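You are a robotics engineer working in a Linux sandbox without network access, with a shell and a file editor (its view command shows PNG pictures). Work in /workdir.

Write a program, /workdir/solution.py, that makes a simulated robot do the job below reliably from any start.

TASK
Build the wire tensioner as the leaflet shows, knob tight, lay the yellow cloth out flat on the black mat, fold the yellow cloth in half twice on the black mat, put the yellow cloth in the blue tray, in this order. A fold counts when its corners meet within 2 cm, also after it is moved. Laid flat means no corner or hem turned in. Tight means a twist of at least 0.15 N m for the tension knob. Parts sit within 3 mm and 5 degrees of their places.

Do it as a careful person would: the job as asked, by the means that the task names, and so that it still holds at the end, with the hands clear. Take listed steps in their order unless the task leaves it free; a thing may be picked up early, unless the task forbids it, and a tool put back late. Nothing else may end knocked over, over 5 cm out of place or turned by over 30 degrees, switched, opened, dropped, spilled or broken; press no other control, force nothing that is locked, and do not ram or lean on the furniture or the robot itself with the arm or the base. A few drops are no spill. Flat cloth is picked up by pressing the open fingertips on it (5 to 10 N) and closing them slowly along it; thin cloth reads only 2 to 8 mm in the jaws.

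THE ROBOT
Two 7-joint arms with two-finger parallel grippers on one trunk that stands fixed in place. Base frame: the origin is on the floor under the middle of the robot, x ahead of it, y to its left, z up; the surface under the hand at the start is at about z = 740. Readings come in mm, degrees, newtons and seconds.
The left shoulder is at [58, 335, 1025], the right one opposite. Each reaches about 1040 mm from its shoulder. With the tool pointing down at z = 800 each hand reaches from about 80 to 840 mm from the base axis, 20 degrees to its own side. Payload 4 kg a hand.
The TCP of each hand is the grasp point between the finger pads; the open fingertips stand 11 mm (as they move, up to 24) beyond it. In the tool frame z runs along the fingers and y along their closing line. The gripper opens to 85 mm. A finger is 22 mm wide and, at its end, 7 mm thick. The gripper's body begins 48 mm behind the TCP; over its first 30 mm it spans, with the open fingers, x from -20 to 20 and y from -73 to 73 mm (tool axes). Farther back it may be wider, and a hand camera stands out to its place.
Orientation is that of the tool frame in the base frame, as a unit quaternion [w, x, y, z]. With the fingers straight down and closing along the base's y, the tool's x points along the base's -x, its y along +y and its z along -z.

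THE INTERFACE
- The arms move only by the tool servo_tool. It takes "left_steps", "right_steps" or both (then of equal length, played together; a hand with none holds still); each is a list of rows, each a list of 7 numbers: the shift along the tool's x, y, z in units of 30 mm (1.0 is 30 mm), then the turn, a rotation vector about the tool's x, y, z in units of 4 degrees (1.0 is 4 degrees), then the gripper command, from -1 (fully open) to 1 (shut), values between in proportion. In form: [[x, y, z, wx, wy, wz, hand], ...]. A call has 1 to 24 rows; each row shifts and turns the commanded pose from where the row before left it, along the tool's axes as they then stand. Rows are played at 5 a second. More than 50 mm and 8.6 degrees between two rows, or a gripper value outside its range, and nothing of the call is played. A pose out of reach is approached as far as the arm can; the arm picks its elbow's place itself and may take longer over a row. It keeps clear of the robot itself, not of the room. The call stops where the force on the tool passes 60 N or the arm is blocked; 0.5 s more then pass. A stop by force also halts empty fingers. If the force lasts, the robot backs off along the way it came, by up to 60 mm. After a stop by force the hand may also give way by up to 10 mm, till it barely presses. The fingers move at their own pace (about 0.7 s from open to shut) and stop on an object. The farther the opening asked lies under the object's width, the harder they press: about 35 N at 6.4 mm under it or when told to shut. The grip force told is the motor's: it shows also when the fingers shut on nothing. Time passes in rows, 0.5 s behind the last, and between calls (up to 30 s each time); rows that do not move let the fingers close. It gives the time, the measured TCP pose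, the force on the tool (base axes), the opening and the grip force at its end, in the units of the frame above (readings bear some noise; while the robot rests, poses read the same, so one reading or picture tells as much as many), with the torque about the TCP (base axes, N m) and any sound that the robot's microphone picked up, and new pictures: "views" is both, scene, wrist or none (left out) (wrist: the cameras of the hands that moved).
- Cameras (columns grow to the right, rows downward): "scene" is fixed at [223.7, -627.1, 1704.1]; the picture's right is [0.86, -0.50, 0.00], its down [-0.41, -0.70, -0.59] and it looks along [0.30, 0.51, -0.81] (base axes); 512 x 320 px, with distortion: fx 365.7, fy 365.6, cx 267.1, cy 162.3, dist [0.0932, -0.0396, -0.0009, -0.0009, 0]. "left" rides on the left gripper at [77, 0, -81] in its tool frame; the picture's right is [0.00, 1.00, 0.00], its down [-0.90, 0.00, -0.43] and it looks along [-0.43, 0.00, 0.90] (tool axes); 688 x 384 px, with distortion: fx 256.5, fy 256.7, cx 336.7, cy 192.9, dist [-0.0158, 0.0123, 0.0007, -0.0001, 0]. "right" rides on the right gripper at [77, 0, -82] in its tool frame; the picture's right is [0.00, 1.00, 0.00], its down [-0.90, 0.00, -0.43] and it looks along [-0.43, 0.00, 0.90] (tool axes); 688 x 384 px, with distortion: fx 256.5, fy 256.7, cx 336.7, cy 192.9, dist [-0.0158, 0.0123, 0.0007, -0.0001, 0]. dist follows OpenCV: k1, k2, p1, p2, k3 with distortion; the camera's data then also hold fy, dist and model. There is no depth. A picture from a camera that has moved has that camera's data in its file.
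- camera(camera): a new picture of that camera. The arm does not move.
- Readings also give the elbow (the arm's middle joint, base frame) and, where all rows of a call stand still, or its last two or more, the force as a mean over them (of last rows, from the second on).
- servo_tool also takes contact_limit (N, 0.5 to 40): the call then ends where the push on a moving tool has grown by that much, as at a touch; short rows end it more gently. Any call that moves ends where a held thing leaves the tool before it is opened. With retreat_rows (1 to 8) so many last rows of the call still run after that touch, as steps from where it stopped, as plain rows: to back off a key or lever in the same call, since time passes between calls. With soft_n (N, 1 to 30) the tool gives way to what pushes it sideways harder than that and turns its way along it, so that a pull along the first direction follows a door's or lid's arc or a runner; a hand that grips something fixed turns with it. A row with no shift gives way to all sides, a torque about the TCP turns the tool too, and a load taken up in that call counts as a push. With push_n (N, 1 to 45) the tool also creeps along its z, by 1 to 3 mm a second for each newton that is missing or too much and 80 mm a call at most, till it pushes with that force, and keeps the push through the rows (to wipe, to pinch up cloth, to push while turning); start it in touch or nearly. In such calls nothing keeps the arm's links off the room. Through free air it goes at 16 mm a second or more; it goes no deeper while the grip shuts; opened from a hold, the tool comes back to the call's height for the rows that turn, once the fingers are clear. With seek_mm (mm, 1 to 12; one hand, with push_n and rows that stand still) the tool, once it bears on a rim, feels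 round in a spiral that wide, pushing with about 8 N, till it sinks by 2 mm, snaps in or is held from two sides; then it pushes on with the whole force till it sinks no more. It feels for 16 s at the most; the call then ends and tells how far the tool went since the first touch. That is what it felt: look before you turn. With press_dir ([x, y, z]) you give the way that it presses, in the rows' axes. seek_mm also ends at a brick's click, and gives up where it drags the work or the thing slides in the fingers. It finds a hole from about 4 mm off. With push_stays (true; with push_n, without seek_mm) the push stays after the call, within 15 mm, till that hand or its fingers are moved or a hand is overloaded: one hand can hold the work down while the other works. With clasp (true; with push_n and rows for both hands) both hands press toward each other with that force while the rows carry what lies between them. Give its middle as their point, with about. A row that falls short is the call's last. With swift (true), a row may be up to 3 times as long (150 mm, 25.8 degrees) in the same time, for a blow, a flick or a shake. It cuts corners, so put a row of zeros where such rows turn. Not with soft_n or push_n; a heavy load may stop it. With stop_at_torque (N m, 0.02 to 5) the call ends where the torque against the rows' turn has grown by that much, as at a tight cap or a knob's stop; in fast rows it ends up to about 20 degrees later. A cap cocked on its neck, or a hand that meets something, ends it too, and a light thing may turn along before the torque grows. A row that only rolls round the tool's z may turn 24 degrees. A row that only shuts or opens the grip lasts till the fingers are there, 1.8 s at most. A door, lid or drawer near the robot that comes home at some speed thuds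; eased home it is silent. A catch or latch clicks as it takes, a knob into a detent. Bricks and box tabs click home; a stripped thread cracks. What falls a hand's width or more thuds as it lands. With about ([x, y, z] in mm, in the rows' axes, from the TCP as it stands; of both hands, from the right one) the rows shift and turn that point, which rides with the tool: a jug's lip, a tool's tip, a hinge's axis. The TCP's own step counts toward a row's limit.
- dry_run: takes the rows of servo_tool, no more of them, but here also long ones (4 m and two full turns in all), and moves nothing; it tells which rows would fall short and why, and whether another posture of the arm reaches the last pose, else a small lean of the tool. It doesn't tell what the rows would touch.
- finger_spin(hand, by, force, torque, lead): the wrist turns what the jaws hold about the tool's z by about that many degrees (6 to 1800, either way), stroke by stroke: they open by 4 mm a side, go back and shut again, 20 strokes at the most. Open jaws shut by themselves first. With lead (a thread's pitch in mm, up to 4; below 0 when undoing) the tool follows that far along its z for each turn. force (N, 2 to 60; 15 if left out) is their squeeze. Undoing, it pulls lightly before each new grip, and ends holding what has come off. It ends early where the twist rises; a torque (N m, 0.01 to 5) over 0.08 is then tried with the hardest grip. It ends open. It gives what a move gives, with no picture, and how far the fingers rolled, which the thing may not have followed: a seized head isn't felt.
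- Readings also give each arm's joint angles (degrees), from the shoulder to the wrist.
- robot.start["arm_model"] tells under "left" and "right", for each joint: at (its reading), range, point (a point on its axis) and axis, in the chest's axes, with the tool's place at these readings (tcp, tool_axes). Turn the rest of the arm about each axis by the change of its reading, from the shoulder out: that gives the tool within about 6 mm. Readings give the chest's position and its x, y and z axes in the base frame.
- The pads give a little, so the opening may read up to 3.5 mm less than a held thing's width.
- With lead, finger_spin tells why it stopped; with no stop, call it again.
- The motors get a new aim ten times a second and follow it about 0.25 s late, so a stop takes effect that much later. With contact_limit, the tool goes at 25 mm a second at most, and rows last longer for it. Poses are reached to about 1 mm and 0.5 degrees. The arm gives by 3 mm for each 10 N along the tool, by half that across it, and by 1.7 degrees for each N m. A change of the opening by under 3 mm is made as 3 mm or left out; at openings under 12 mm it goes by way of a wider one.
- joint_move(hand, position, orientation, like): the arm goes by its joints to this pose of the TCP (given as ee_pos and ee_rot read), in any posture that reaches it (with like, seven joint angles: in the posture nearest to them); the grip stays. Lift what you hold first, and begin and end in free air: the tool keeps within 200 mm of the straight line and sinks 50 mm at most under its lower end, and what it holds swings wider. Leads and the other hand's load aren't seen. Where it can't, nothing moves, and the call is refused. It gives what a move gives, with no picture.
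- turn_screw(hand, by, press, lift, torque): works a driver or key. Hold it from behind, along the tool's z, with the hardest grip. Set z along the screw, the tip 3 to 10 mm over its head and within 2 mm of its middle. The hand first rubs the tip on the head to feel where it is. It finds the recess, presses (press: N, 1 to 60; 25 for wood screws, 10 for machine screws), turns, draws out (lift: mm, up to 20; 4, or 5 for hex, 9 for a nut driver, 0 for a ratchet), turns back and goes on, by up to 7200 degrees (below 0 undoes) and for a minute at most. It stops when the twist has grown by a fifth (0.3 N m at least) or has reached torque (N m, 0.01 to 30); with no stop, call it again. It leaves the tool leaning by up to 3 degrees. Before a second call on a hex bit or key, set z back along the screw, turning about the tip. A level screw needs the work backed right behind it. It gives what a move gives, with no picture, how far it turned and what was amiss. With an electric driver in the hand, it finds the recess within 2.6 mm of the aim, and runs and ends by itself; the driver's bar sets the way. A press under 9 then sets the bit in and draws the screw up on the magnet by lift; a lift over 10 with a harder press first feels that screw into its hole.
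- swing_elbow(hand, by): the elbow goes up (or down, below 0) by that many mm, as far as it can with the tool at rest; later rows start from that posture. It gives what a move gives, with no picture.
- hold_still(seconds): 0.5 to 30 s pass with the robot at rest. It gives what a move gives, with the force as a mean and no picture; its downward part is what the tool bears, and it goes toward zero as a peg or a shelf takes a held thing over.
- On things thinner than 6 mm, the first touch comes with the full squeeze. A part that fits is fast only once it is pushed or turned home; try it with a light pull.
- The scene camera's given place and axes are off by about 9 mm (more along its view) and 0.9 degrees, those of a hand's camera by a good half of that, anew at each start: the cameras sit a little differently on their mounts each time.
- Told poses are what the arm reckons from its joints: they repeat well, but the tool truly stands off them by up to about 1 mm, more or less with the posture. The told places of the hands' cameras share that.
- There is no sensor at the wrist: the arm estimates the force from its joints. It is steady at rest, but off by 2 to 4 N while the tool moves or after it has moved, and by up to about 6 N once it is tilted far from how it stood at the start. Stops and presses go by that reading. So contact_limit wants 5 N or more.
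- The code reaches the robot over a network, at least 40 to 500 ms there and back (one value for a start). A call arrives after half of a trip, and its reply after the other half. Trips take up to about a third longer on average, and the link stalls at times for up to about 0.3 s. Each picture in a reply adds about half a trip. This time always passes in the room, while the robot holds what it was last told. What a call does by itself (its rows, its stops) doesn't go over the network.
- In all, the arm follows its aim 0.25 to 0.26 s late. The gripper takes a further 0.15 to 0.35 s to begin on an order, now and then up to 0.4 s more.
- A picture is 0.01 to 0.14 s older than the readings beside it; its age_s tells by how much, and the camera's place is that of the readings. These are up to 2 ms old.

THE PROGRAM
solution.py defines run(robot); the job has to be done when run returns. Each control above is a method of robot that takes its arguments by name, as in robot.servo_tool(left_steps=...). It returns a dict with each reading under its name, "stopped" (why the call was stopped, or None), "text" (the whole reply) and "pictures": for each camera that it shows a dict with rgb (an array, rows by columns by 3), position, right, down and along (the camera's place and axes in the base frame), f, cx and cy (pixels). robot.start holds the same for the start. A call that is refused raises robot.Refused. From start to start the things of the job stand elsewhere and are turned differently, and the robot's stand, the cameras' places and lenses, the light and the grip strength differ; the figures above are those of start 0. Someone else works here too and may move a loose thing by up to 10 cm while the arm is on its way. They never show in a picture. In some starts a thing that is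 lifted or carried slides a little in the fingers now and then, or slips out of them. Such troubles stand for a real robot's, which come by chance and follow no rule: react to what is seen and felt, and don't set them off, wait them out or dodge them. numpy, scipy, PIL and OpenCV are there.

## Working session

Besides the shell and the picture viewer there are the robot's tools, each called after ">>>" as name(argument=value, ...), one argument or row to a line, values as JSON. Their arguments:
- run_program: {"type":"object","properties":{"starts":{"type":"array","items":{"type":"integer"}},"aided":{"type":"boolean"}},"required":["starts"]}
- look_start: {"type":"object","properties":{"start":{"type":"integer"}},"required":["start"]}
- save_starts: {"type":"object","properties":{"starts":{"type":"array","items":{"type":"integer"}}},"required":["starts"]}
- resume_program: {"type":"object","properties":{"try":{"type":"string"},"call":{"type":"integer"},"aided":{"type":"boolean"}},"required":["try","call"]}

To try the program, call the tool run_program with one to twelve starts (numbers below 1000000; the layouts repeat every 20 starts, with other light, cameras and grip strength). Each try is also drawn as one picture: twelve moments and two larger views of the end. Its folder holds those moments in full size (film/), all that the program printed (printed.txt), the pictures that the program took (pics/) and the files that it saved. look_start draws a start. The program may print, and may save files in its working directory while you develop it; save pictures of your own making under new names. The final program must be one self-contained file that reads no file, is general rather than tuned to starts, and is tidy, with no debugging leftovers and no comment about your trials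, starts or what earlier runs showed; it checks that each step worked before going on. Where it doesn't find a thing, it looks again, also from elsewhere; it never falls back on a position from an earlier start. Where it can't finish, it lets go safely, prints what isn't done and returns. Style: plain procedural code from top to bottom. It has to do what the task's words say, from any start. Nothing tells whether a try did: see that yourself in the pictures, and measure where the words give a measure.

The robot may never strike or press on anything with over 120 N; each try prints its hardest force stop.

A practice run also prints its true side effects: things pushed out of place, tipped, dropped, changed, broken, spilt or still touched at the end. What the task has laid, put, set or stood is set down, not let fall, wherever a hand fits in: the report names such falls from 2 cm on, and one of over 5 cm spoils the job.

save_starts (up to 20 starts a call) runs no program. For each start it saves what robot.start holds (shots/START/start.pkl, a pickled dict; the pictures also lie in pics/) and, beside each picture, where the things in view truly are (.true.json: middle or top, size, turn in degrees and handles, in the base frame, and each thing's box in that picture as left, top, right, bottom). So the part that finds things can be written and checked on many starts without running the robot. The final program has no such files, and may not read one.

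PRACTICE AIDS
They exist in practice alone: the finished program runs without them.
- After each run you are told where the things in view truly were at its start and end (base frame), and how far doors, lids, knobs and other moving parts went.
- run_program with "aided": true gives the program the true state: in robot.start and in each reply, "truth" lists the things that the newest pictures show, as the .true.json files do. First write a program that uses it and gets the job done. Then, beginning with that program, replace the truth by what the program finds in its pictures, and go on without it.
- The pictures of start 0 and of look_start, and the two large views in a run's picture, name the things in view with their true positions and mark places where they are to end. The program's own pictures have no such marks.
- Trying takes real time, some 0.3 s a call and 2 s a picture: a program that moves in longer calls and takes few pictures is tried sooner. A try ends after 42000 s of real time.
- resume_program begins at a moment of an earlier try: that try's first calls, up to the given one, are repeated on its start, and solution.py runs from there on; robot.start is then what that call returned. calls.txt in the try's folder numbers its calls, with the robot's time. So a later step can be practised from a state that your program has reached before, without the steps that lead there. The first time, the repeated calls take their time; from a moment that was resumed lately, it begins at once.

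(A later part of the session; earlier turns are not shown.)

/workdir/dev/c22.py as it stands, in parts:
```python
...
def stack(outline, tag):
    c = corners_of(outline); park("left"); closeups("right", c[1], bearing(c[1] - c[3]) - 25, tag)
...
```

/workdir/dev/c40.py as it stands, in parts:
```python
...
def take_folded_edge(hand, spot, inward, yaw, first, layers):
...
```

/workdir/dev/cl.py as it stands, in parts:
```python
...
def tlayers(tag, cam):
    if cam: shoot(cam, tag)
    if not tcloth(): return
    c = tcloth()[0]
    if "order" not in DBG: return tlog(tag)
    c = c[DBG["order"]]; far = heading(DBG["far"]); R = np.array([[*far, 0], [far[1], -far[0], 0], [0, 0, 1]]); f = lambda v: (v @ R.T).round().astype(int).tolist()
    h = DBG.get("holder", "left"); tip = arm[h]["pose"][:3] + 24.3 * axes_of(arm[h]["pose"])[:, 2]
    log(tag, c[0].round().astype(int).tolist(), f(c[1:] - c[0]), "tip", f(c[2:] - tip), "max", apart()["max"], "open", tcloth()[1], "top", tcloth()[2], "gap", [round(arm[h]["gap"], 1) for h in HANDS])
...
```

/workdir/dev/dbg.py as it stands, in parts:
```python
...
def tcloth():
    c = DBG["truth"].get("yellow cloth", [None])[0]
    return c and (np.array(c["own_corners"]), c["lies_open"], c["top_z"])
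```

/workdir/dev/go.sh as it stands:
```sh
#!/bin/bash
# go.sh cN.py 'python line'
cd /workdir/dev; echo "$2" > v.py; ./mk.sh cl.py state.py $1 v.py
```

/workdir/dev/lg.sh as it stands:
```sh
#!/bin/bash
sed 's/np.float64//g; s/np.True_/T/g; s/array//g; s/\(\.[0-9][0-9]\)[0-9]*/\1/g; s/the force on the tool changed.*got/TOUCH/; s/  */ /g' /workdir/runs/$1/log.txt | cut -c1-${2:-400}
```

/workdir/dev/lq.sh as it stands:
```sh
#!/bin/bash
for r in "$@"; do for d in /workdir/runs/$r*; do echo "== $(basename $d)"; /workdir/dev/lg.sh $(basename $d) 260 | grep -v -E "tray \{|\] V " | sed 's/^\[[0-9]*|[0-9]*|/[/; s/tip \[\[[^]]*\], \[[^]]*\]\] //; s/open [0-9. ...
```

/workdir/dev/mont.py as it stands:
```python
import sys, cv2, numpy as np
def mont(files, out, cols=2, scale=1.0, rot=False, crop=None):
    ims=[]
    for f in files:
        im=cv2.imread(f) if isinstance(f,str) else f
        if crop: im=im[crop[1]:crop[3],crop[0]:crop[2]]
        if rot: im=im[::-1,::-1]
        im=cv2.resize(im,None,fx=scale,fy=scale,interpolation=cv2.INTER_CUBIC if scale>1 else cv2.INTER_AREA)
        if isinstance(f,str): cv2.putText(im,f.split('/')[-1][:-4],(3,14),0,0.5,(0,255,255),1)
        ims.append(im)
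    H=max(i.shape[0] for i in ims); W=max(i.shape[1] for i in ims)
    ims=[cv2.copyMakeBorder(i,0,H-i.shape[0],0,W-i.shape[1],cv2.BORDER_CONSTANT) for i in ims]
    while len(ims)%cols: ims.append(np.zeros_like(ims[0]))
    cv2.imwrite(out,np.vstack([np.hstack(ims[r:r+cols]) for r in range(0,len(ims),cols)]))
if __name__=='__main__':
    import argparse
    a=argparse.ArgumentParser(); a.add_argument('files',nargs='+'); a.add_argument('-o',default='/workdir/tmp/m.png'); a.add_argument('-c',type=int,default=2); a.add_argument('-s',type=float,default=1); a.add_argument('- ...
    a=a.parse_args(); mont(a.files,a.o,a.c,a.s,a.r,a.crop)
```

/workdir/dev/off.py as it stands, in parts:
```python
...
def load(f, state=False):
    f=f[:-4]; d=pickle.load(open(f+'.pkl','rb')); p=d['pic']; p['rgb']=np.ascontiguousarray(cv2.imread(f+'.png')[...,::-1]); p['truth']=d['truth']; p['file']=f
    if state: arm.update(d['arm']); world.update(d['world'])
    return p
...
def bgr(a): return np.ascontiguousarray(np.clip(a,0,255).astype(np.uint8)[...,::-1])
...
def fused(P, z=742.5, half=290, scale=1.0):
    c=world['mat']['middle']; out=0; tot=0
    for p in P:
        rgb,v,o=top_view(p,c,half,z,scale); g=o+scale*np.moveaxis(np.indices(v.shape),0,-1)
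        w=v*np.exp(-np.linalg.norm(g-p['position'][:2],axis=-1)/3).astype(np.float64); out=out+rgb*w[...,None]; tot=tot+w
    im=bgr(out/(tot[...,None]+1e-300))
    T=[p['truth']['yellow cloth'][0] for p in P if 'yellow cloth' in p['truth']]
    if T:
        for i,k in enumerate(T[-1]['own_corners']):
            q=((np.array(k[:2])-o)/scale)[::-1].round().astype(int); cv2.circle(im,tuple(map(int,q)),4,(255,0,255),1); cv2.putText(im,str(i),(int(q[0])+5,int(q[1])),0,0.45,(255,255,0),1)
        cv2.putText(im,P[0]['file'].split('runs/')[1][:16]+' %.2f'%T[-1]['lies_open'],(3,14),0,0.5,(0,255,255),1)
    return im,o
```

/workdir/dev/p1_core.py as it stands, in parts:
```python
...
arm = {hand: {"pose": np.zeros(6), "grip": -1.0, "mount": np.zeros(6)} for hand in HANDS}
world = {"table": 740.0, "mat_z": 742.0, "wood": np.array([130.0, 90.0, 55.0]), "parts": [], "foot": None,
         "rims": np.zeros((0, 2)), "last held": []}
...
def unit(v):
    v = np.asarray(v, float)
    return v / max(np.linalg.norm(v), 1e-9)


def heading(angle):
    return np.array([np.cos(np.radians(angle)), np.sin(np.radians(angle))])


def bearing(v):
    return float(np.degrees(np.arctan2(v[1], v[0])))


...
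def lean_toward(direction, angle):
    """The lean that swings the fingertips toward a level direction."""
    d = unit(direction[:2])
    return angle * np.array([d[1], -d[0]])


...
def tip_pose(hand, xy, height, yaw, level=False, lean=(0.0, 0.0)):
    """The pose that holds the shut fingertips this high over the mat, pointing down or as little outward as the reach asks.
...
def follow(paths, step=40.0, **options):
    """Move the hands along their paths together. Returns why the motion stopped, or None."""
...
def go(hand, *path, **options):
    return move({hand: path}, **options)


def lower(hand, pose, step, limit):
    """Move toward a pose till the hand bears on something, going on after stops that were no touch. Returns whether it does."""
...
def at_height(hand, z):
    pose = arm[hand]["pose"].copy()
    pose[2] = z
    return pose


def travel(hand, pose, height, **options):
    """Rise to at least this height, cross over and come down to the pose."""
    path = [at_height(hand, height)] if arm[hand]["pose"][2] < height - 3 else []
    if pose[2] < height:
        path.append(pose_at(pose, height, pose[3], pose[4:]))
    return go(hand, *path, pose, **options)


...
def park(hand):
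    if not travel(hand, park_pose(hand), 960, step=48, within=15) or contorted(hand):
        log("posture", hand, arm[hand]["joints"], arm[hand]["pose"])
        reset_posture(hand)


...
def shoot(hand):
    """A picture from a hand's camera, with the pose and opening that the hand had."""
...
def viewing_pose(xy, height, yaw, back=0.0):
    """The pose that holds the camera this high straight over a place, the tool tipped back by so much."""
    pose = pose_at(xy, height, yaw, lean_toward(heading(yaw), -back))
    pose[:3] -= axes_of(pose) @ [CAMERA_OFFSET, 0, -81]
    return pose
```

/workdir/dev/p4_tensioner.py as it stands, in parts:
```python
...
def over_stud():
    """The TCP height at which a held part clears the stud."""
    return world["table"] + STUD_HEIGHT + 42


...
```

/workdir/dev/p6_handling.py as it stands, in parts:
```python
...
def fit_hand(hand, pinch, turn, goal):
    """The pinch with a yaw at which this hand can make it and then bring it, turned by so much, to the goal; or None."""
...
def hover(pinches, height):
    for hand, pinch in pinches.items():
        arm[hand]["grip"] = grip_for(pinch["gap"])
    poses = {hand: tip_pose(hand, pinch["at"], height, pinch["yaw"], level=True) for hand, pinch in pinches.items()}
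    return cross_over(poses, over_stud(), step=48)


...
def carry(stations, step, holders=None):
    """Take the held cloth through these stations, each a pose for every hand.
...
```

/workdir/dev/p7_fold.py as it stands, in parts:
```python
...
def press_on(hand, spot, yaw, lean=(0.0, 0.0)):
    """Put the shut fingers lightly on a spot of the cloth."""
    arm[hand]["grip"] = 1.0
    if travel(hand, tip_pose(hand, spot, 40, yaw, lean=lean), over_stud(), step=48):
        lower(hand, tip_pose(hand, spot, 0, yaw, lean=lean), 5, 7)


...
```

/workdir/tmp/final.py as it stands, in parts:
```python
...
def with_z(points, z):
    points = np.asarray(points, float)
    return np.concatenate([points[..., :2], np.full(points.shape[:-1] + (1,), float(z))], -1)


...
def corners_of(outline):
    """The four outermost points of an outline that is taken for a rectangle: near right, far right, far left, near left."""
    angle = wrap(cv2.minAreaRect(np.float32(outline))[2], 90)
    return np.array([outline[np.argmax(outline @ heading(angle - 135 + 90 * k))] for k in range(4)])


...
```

>>> resume_program(
  try="076_start74",
  call=404,
  aided=true,
)

```text
start 74: the program ran to its end; ended at 761 s after 27 calls; force stops 0; side effects: tn cloth is still touched; picture: runs/090_start74/film.png
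truly, at the start (base frame, mm): tensioner foot middle [469.0, -342.0, 791.0], turned -137.0 degrees; pressure disc middle [577.0, -414.0, 744.0], turned 88.0 degrees; felt pad middle [513.0, -531.0, 745.0], turned 113.0 degrees; felt pad middle [735.0, -361.0, 745.0], turned 47.0 degrees; pressure disc middle [594.0, -339.0, 744.0], turned -137.0 degrees; buffer sleeve middle [679.0, -408.0, 751.0], turned -51.0 degrees; thrust collar middle [675.0, -245.0, 744.0], turned 8.0 degrees; tension knob middle [735.0, -263.0, 748.0], turned -120.0 degrees; yellow cloth middle [756.0, 369.0, 760.0], its own corners [[794.0, 441.0, 781.0], [679.0, 446.0, 745.0], [692.0, 293.0, 776.0], [810.0, 292.0, 745.0]], 25% lying open; black mat top [595.0, 0.0, 742.0], turned -90.0 degrees; tray top [526.0, 374.0, 744.0], turned -86.0 degrees; blue tray middle [526.0, 374.0, 752.0], turned -86.0 degrees
truly, at the end (base frame, mm): tensioner foot middle [470.0, -342.0, 791.0], turned -137.0 degrees; yellow cloth middle [524.0, -84.0, 769.0], its own corners [[618.0, -119.0, 757.0], [608.0, -110.0, 772.0], [614.0, -118.0, 784.0], [612.0, -107.0, 779.0]], 20% lying open; black mat top [595.0, 0.0, 742.0], turned -90.0 degrees; tray top [526.0, 374.0, 744.0], turned -86.0 degrees; tensioner leaflet middle [935.0, -347.0, 873.0], turned -82.0 degrees
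```

```bash
cd /workdir/dev; ./lq.sh 089 090; ls ../runs/089*/ | head -40
```

```text
== 089_start72
[s2] start [596, -71, 743] [[1, -6, 2], [-3, 5, 7], [-4, -9, 6]] max 14 top 770.0 gap [84.8, 85.1]
[s3] clamp [596, -71, 743] [[1, -7, 1], [-2, 4, 5], [-3, -9, 5]] max 14 top 770.0 gap [84.8, 0.0]
[s4] edge 9.9
[s6] clamped [596, -71, 743] [[1, -7, 1], [-2, 4, 5], [-3, -9, 5]] max 14 top 787.0 gap [9.9, 0.0]
[s7] unclamped [601, -66, 743] [[0, -6, 2], [-3, 5, 7], [-8, -8, 6]] max 14 top 787.0 gap [9.9, 0.0]
[s8] raised [598, -68, 743] [[-2, -8, 3], [3, 1, 16], [-7, -19, 12]] max 23 top 849.0 gap [4.8, 85.1]
[s9] under [596, -69, 743] [[-2, -7, 2], [0, 2, 14], [-6, -23, 12]] max 27 top 848.0 gap [4.8, 72.3]
[s10] slid [607, -61, 752] [[-5, -9, 2], [-1, 0, 17], [-9, -26, 7]] max 29 top 849.0 gap [4.8, 30.1]
[s11] shut [609, -46, 767] [[-9, -6, 2], [-8, 1, 19], [-18, -17, -2]] max 29 top 843.0 gap [4.8, 5.1]
[s11] True
== 090_start74
[s2] start [606, -143, 743] [[3, -5, 1], [-1, 6, 1], [8, -7, 7]] max 17 top 770.0 gap [85.2, 85.2]
[s3] clamp [606, -142, 743] [[3, -4, 1], [0, 8, 3], [7, -5, 6]] max 15 top 770.0 gap [85.2, 0.0]
[s4] edge 3.6
[s6] clamped [607, -142, 743] [[2, -4, 1], [-1, 7, 2], [6, -6, 6]] max 16 top 784.0 gap [3.6, 0.0]
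[s7] unclamped [609, -139, 743] [[3, -5, 1], [0, 8, 1], [8, -6, 4]] max 16 top 784.0 gap [3.6, 0.0]
[s8] raised [614, -132, 743] [[-11, -5, 2], [-16, 5, 4], [-8, -6, 3]] max 17 top 860.0 gap [3.6, 85.2]
[s9] under [614, -132, 743] [[-11, -5, 2], [-16, 5, 4], [-8, -6, 3]] max 17 top 859.0 gap [3.6, 72.5]
[s10] slid [626, -119, 745] [[-13, -6, 15], [-11, 4, 25], [-8, -7, 19]] max 27 top 860.0 gap [3.6, 30.4]
[s11] shut [618, -119, 757] [[-5, -13, 15], [-3, -3, 27], [0, -13, 21]] max 27 top 856.0 gap [3.6, 4.8]
[s11] True
calls.txt
film
film.png
log.txt
pics
printed.txt
s001_l_run.pkl
s001_l_run.png
s002_r_run.pkl
s002_r_run.png
s003_r_clamp.pkl
s003_r_clamp.png
s004_l_edge0.pkl
s004_l_edge0.png
s005_l_edge.pkl
s005_l_edge.png
s006_r_clamped.pkl
s006_r_clamped.png
s007_r_unclamped.pkl
s007_r_unclamped.png
s008_r_free_corner.pkl
s008_r_free_corner.png
s009_r_under.pkl
s009_r_under.png
s010_r_slid.pkl
s010_r_slid.png
s011_r_shut.pkl
s011_r_shut.png
solution.py
```

```bash
cd /workdir/dev; cat full.py; python3 full.py 089,090 3 0.75 edge0 l_edge. clamped. 2>&1 | tail -3; python3 - <<'E'
exec(open('/workdir/dev/off.py').read())
import glob
ims=[]
for r in ('089_start72','090_start74'):
    for n in ('s004_l_edge0','s005_l_edge','s008_r_free_corner'):
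        im=cv2.imread('/workdir/runs/%s/%s.png'%(r,n))
        if 'l_' in n: im=im[110:310,187:487]
        else: im=im[40:340,120:570]
        ims.append(cv2.resize(im,(600,400),interpolation=cv2.INTER_CUBIC))
cv2.imwrite('/workdir/tmp/m.png',np.vstack([np.hstack(ims[:3]),np.hstack(ims[3:])]))
E
```

```text
# full.py RUN cols scale names...: whole pictures
exec(open('/workdir/dev/off.py').read())
ims=[]; sc=float(sys.argv[3])
for run in sys.argv[1].split(','):
  for f in sorted(glob.glob(f'/workdir/runs/{run}/s[0-9]*.png')):
    if any(o in os.path.basename(f) for o in sys.argv[4:]):
        im=cv2.resize(cv2.imread(f),None,fx=sc,fy=sc,interpolation=cv2.INTER_CUBIC if sc>1 else cv2.INTER_AREA); cv2.putText(im,run[:3]+run[9:]+' '+os.path.basename(f)[:-4],(3,14),0,0.5,(0,255,255),1); ims.append(im)
mont(ims,'/workdir/tmp/m.png',int(sys.argv[2]))
  File "/workdir/dev/mont.py", line 11, in mont
    H=max(i.shape[0] for i in ims); W=max(i.shape[1] for i in ims)
ValueError: max() iterable argument is empty
```

View /workdir/tmp/m.png

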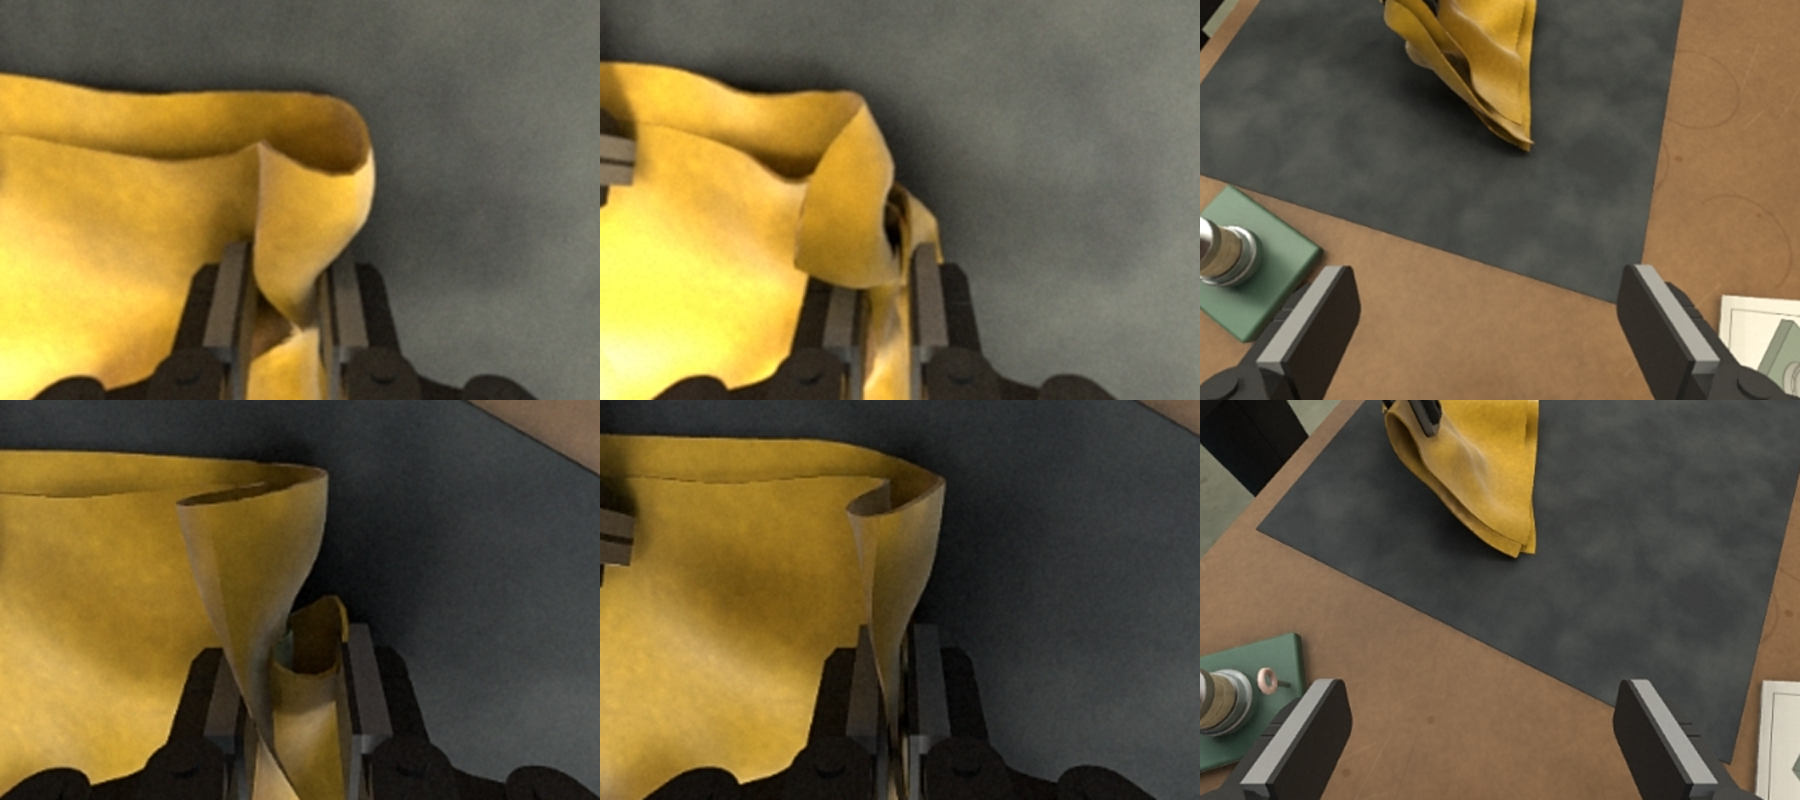

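```bash
cd /workdir/dev; cat > c41.py <<'E'
def far_look(tag):
    arm["right"]["grip"] = -1.0; c = tcloth()[0].mean(0)
    travel("right", viewing_pose(c[:2] + (90, -60), world["table"] + 230, -35, 38), over_stud(), step=48, within=15); tlayers(tag, "right")
def lift2(outline, inset=25, depth=30, height=80, shift=24, clamp=False):
    c = corners_of(outline); free, creased = c[1], c[2]
    way = unit(free - creased); inward = heading(bearing(way) - 90); yaw = bearing(way) + 270
    spot, sh = creased + inset * inward + depth * way, shift * way + 22 * inward
    if clamp: press_on("right", free - 24 * way + 24 * inward, bearing(way), lean_toward(-way, 30))
    else: park("right")
    held = take_folded_edge("left", spot, way, yaw, depth + 22, 4)
    far_look("pinched")
    carry([{"left": tip_pose("left", spot + sh, height, yaw, lean=lean_toward(way, 22))}], 12)
    far_look("raised")
    shoot("left", "raised")
def spin(outline, by=90, push=6):
    c = corners_of(outline); d = unit(c[3] - c[1]); at = c[1] + 85 * d
    pinch = fit_hand("right", {"at": at, "line": bearing(d), "gap": 84}, by, at); park("left")
    hover({"right": pinch}, 40)
    lower("right", tip_pose("right", at, -12, pinch["yaw"], level=True), 5, 7); tlayers("pressed", "right")
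    p = arm["right"]["pose"]
    follow({"right": [p] * 3 + [p + (0, 0, 0, by, 0, 0)]}, 25, push_n=push); tlayers("spun", "right")
    go("right", at_height("right", p[2] + 120)); tlayers("free", "right")
E
./go.sh "c38.py c41.py" 'V = "lift2(outline)"'; sed -n '/^def plan/,/^def follow/p' p1_core.py
```

```text
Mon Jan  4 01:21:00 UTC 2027
def plan(paths, step):
    """Cut the hands' paths (equally many poses each) into equally many short steps."""
    tracks = {hand: [arm[hand]["pose"]] for hand in paths}
    for goals in zip(*paths.values()):
        moves = [np.asarray(goal, float) - tracks[hand][-1] for hand, goal in zip(paths, goals)]
        count = max(max(np.linalg.norm(m[:3]) / step, (abs(m[3]) + np.hypot(m[4], m[5])) / 8.3) for m in moves)
        count = max(1, int(np.ceil(count)))
        for hand, m in zip(paths, moves):
            start = tracks[hand][-1]
            tracks[hand] += [start + m * (k + 1) / count for k in range(count)]
    return tracks


def follow(paths, step=40.0, **options):
```

>>> resume_program(
  try="076_start72",
  call=464,
  aided=true,
)

```text
start 72: the program ran to its end; ended at 932 s after 21 calls; force stops 0; side effects: tn cloth is still touched; picture: runs/091_start72/film.png
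truly, at the start (base frame, mm): tensioner foot middle [411.0, -223.0, 791.0], turned -16.0 degrees; pressure disc middle [368.0, -351.0, 744.0], turned -94.0 degrees; felt pad middle [426.0, -445.0, 745.0], turned -41.0 degrees; felt pad middle [451.0, -339.0, 745.0], turned -40.0 degrees; pressure disc middle [633.0, -401.0, 744.0], turned -124.0 degrees; buffer sleeve middle [563.0, -366.0, 751.0], turned 67.0 degrees; thrust collar middle [556.0, -221.0, 744.0], turned -55.0 degrees; tension knob middle [513.0, -309.0, 748.0], turned 173.0 degrees; yellow cloth middle [759.0, 366.0, 760.0], its own corners [[760.0, 447.0, 781.0], [656.0, 399.0, 745.0], [736.0, 269.0, 776.0], [841.0, 322.0, 745.0]], 25% lying open; black mat top [495.0, 50.0, 742.0], turned -90.0 degrees; tray top [417.0, 417.0, 744.0], turned -96.0 degrees; blue tray middle [417.0, 417.0, 752.0], turned -96.0 degrees
truly, at the end (base frame, mm): tensioner foot middle [411.0, -223.0, 791.0], turned -15.0 degrees; pressure disc middle [411.0, -223.0, 766.0], turned -90.0 degrees; felt pad middle [411.0, -223.0, 785.0], turned -17.0 degrees; felt pad middle [411.0, -222.0, 775.0], turned -32.0 degrees; pressure disc middle [411.0, -223.0, 794.0], turned -110.0 degrees; buffer sleeve middle [411.0, -222.0, 809.0], turned 71.0 degrees; thrust collar middle [411.0, -223.0, 824.0], turned -51.0 degrees; tension knob middle [411.0, -223.0, 837.0], turned 140.0 degrees; yellow cloth middle [500.0, -29.0, 772.0], its own corners [[588.0, -81.0, 743.0], [587.0, -71.0, 744.0], [588.0, -84.0, 749.0], [582.0, -68.0, 748.0]], 22% lying open; black mat top [495.0, 50.0, 742.0], turned -90.0 degrees; tray top [417.0, 418.0, 744.0], turned -96.0 degrees; tensioner leaflet middle [862.0, -350.0, 873.0], turned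 -89.0 degrees; white tub middle [757.0, 366.0, 760.0], turned -59.0 degrees; blue tray middle [417.0, 418.0, 752.0], turned -96.0 degrees
```

```bash
cd /workdir/dev; ./go.sh "c38.py c41.py" 'V = "spin(outline)"'
```

```text
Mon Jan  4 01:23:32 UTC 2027
```

>>> resume_program(
  try="076_start74",
  call=404,
  aided=true,
)

```text
start 74: the program ran to its end; ended at 738 s after 12 calls; force stops 0; side effects: none; picture: runs/092_start74/film.png
truly, at the start (base frame, mm): tensioner foot middle [469.0, -342.0, 791.0], turned -137.0 degrees; pressure disc middle [577.0, -414.0, 744.0], turned 88.0 degrees; felt pad middle [513.0, -531.0, 745.0], turned 113.0 degrees; felt pad middle [735.0, -361.0, 745.0], turned 47.0 degrees; pressure disc middle [594.0, -339.0, 744.0], turned -137.0 degrees; buffer sleeve middle [679.0, -408.0, 751.0], turned -51.0 degrees; thrust collar middle [675.0, -245.0, 744.0], turned 8.0 degrees; tension knob middle [735.0, -263.0, 748.0], turned -120.0 degrees; yellow cloth middle [756.0, 369.0, 760.0], its own corners [[794.0, 441.0, 781.0], [679.0, 446.0, 745.0], [692.0, 293.0, 776.0], [810.0, 292.0, 745.0]], 25% lying open; black mat top [595.0, 0.0, 742.0], turned -90.0 degrees; tray top [526.0, 374.0, 744.0], turned -86.0 degrees; blue tray middle [526.0, 374.0, 752.0], turned -86.0 degrees
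truly, at the end (base frame, mm): tensioner foot middle [470.0, -342.0, 791.0], turned -137.0 degrees; pressure disc middle [471.0, -342.0, 766.0], turned 85.0 degrees; felt pad middle [471.0, -342.0, 785.0], turned 116.0 degrees; felt pad middle [471.0, -342.0, 775.0], turned 51.0 degrees; pressure disc middle [470.0, -342.0, 794.0], turned -135.0 degrees; tension knob middle [470.0, -342.0, 837.0], turned -165.0 degrees; yellow cloth middle [522.0, -122.0, 748.0], its own corners [[575.0, -36.0, 743.0], [569.0, -36.0, 744.0], [581.0, -34.0, 744.0], [565.0, -31.0, 748.0]], 28% lying open; black mat top [595.0, 0.0, 742.0], turned -90.0 degrees; tray top [526.0, 374.0, 744.0], turned -86.0 degrees; blue tray middle [526.0, 374.0, 752.0], turned -86.0 degrees
```

```bash
cd /workdir/dev; ./lq.sh 091 092; python3 full.py 091_start72,092_start74 3 0.85 edge pinched raised pressed spun free
```

```text
== 091_start72
[s2] start [596, -71, 743] [[1, -6, 2], [-3, 5, 7], [-4, -9, 6]] max 14 top 770.0 gap [84.8, 85.1]
[s2] edge 15.7
[s4] pinched [593, -83, 743] [[1, -6, 2], [-3, 5, 6], [-2, -7, 6]] max 13 top 769.0 gap [15.7, 85.1]
[s5] raised [588, -81, 743] [[2, -10, 1], [-1, 3, 6], [-2, -14, 5]] max 17 top 839.0 gap [14.1, 85.1]
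== 092_start74
[s2] start [606, -143, 743] [[3, -5, 1], [-1, 6, 1], [8, -7, 7]] max 17 top 770.0 gap [85.2, 85.2]
[s3] pressed [606, -142, 743] [[3, -5, 1], [0, 8, 1], [8, -6, 4]] max 16 top 770.0 gap [85.2, 84.8]
[s4] spun [574, -36, 743] [[-5, -4, 1], [6, 1, 1], [-6, -8, 4]] max 15 top 770.0 gap [85.2, 85.6]
[s4] !! stopped in row 3 (right hand): the held thing left the tool; the commanded pose is now the measured one
[s5] free [575, -36, 743] [[-5, -3, 1], [6, 1, 1], [-7, -9, 5]] max 17 top 770.0 gap [85.2, 84.5]
```

View /workdir/tmp/m.png

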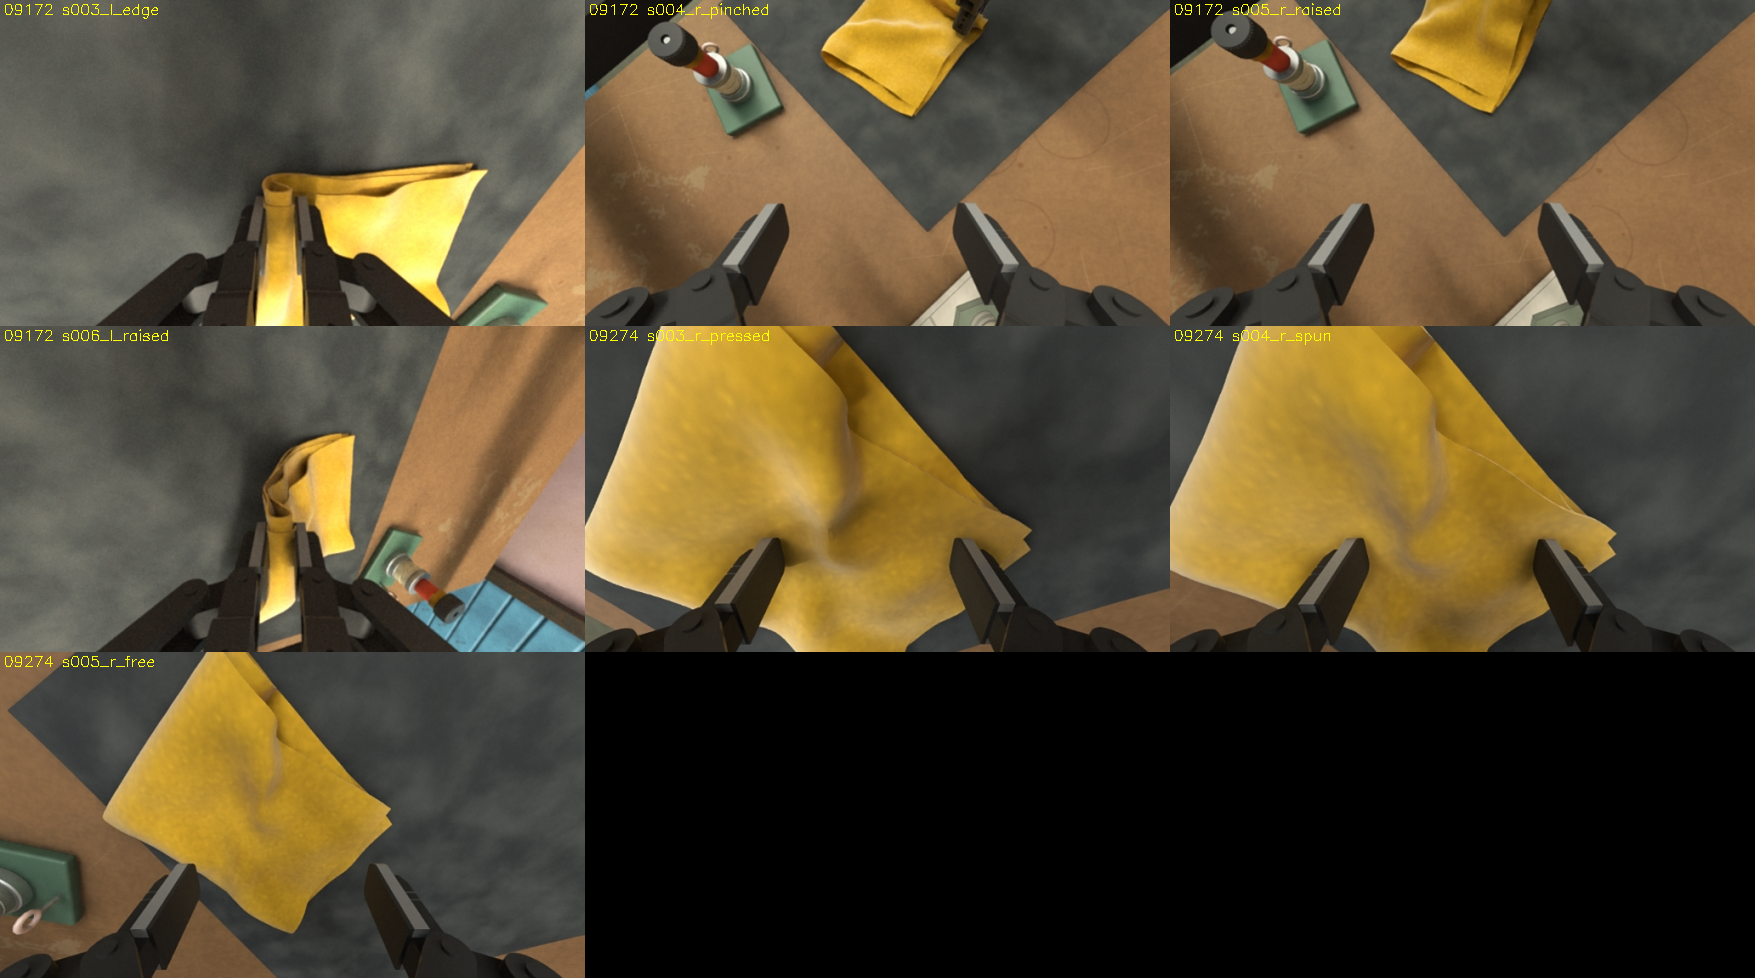

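```bash
cd /workdir/dev; cat off.py; python3 - <<'E'
exec(open('/workdir/dev/off.py').read())
import json
ims=[]
for k in range(20):
    s=pickle.load(open(f'/workdir/shots/{k}/start.pkl','rb'))
    t=json.load(open(glob.glob(f'/workdir/shots/{k}/pics/*scene*.true.json')[0]))
    th=t if isinstance(t,list) else t.get('things',t)
    if k==0: print(str(t)[:300])
    p=dict(s['pictures']['scene']); p['hand']='scene'
    g=np.stack(np.meshgrid(np.arange(1000,0,-4.),np.arange(900,-900,-4.),indexing='ij'),-1)
    P=with_z(g,740)-np.array(p['position']); c=P@np.array([p['right'],p['down'],p['along']]).T
    u=c[...,0]/c[...,2]; v=c[...,1]/c[...,2]; r2=u*u+v*v; d=p['dist']; f=1+d[0]*r2+d[1]*r2*r2
    im=cv2.remap(np.ascontiguousarray(p['rgb'][...,::-1]),(p['f']*u*f+p['cx']).astype('f4'),(p['f']*v*f+p['cy']).astype('f4'),1)
    for x in (200,300,400): cv2.line(im,(0,(1000-x)//4),(12,(1000-x)//4),(0,255,255),1); cv2.line(im,(215,(1000-x)//4),(235,(1000-x)//4),(0,255,255),1)
    cv2.putText(im,str(k),(3,14),0,.5,(0,255,255),1); ims.append(im)
mont(ims,'/workdir/tmp/m.png',4)
E
```

```text
# offline helpers: exec(open('/workdir/dev/off.py').read())
import glob, pickle, os, sys, time
sys.path.insert(0,'/workdir/dev')
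for _f in sorted(glob.glob('/workdir/dev/p[0-9]*.py')): exec(compile(open(_f).read(),_f,'exec'))
from mont import mont
np.set_printoptions(precision=2, suppress=True, linewidth=200)
def log(*a): print(*a)
def load(f, state=False):
    f=f[:-4]; d=pickle.load(open(f+'.pkl','rb')); p=d['pic']; p['rgb']=np.ascontiguousarray(cv2.imread(f+'.png')[...,::-1]); p['truth']=d['truth']; p['file']=f
    if state: arm.update(d['arm']); world.update(d['world'])
    return p
def pics(run, pat, state=False): return [load(f,state) for f in sorted(glob.glob(f'/workdir/runs/{run}/s[0-9]*{pat}*.png'))]
def bgr(a): return np.ascontiguousarray(np.clip(a,0,255).astype(np.uint8)[...,::-1])
import json
def start_pic(i,h='right'):
    s=pickle.load(open(f'/workdir/shots/{i}/start.pkl','rb')); p=dict(s['pictures'][h]); p.update(hand=h,gap=85.,file=f'shots/{i}')
    T={}
    for x in json.load(open(f'/workdir/shots/{i}/pics/000_{h}.true.json'))['things']: T.setdefault(x['name'],[]).append(x)
    p['truth']=T; return p
def calib(r):
    for h in HANDS: arm[h]['mount']=np.zeros(6)
    world['mat']=find_mat(pics(r,'wide'))
    for h in HANDS: arm[h]['mount']=fit_mount(pics(r,h[0]+'_cal')+pics(r,h[0]+'_wide'))[0]
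def fused(P, z=742.5, half=290, scale=1.0):
    c=world['mat']['middle']; out=0; tot=0
    for p in P:
        rgb,v,o=top_view(p,c,half,z,scale); g=o+scale*np.moveaxis(np.indices(v.shape),0,-1)
        w=v*np.exp(-np.linalg.norm(g-p['position'][:2],axis=-1)/3).astype(np.float64); out=out+rgb*w[...,None]; tot=tot+w
    im=bgr(out/(tot[...,None]+1e-300))
    T=[p['truth']['yellow cloth'][0] for p in P if 'yellow cloth' in p['truth']]
    if T:
        for i,k in enumerate(T[-1]['own_corners']):
            q=((np.array(k[:2])-o)/scale)[::-1].round().astype(int); cv2.circle(im,tuple(map(int,q)),4,(255,0,255),1); cv2.putText(im,str(i),(int(q[0])+5,int(q[1])),0,0.45,(255,255,0),1)
        cv2.putText(im,P[0]['file'].split('runs/')[1][:16]+' %.2f'%T[-1]['lies_open'],(3,14),0,0.5,(0,255,255),1)
    return im,o
{'time_s': 0.0, 'things': [{'name': 'tensioner foot', 'centre': [398.0, -181.0, 791.0], 'size': [100.0, 80.0, 103.0], 'yaw': -71.0, 'tilt': 0, 'foot_top_z': [740.0, 843.0], 'box': [224, 203, 268, 244]}, {'name': 'pressure disc', 'centre': [688.0, -153.0, 744.0], 'size': [38.0, 38.0, 8.0], 'yaw': 79.
```

View /workdir/tmp/m.png

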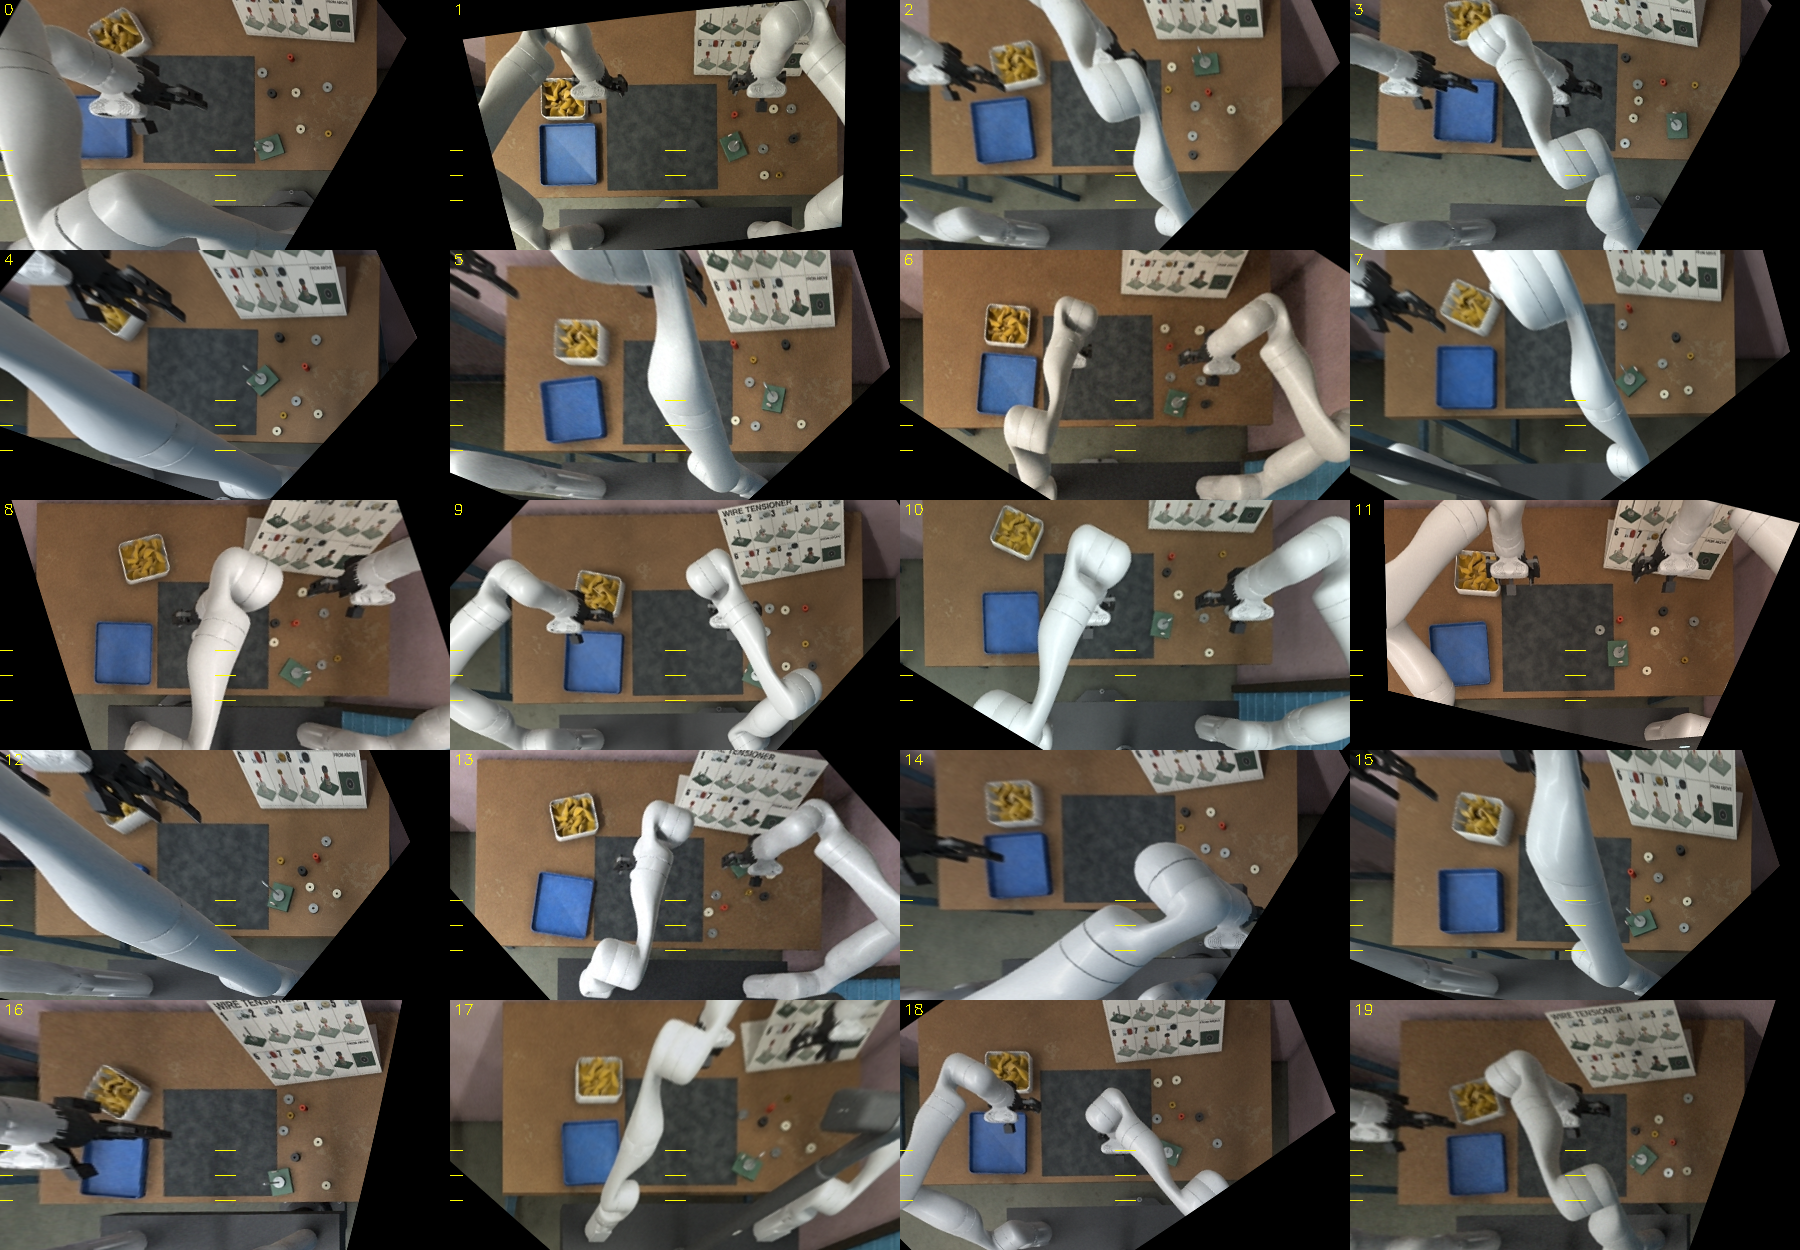

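```bash
cd /workdir/dev; python3 - <<'E'
exec(open('/workdir/dev/off.py').read())
ims=[]
for k in (1,8,9,16,13,6):
    s=pickle.load(open(f'/workdir/shots/{k}/start.pkl','rb'))
    p=s['pictures']['scene']; print(k,p['position'],p['along'])
    im=cv2.resize(bgr(p['rgb']),None,fx=1.7,fy=1.7,interpolation=cv2.INTER_CUBIC); cv2.putText(im,str(k),(3,14),0,.5,(0,255,255),1); ims.append(im)
mont(ims,'/workdir/tmp/m.png',2)
E
```

```text
1 [ 153.3  -35.4 1910.9] [ 0.23  0.03 -0.97]
8 [ 253.1  379.4 1850.8] [ 0.1  -0.29 -0.95]
9 [  93.6 -539.8 2262.9] [ 0.26  0.27 -0.93]
16 [ 344.  -837.4 1676.4] [ 0.15  0.65 -0.74]
13 [  54.6  463.1 2183.1] [ 0.24 -0.26 -0.94]
6 [  88.2  324.1 2243.8] [ 0.28 -0.18 -0.94]
```

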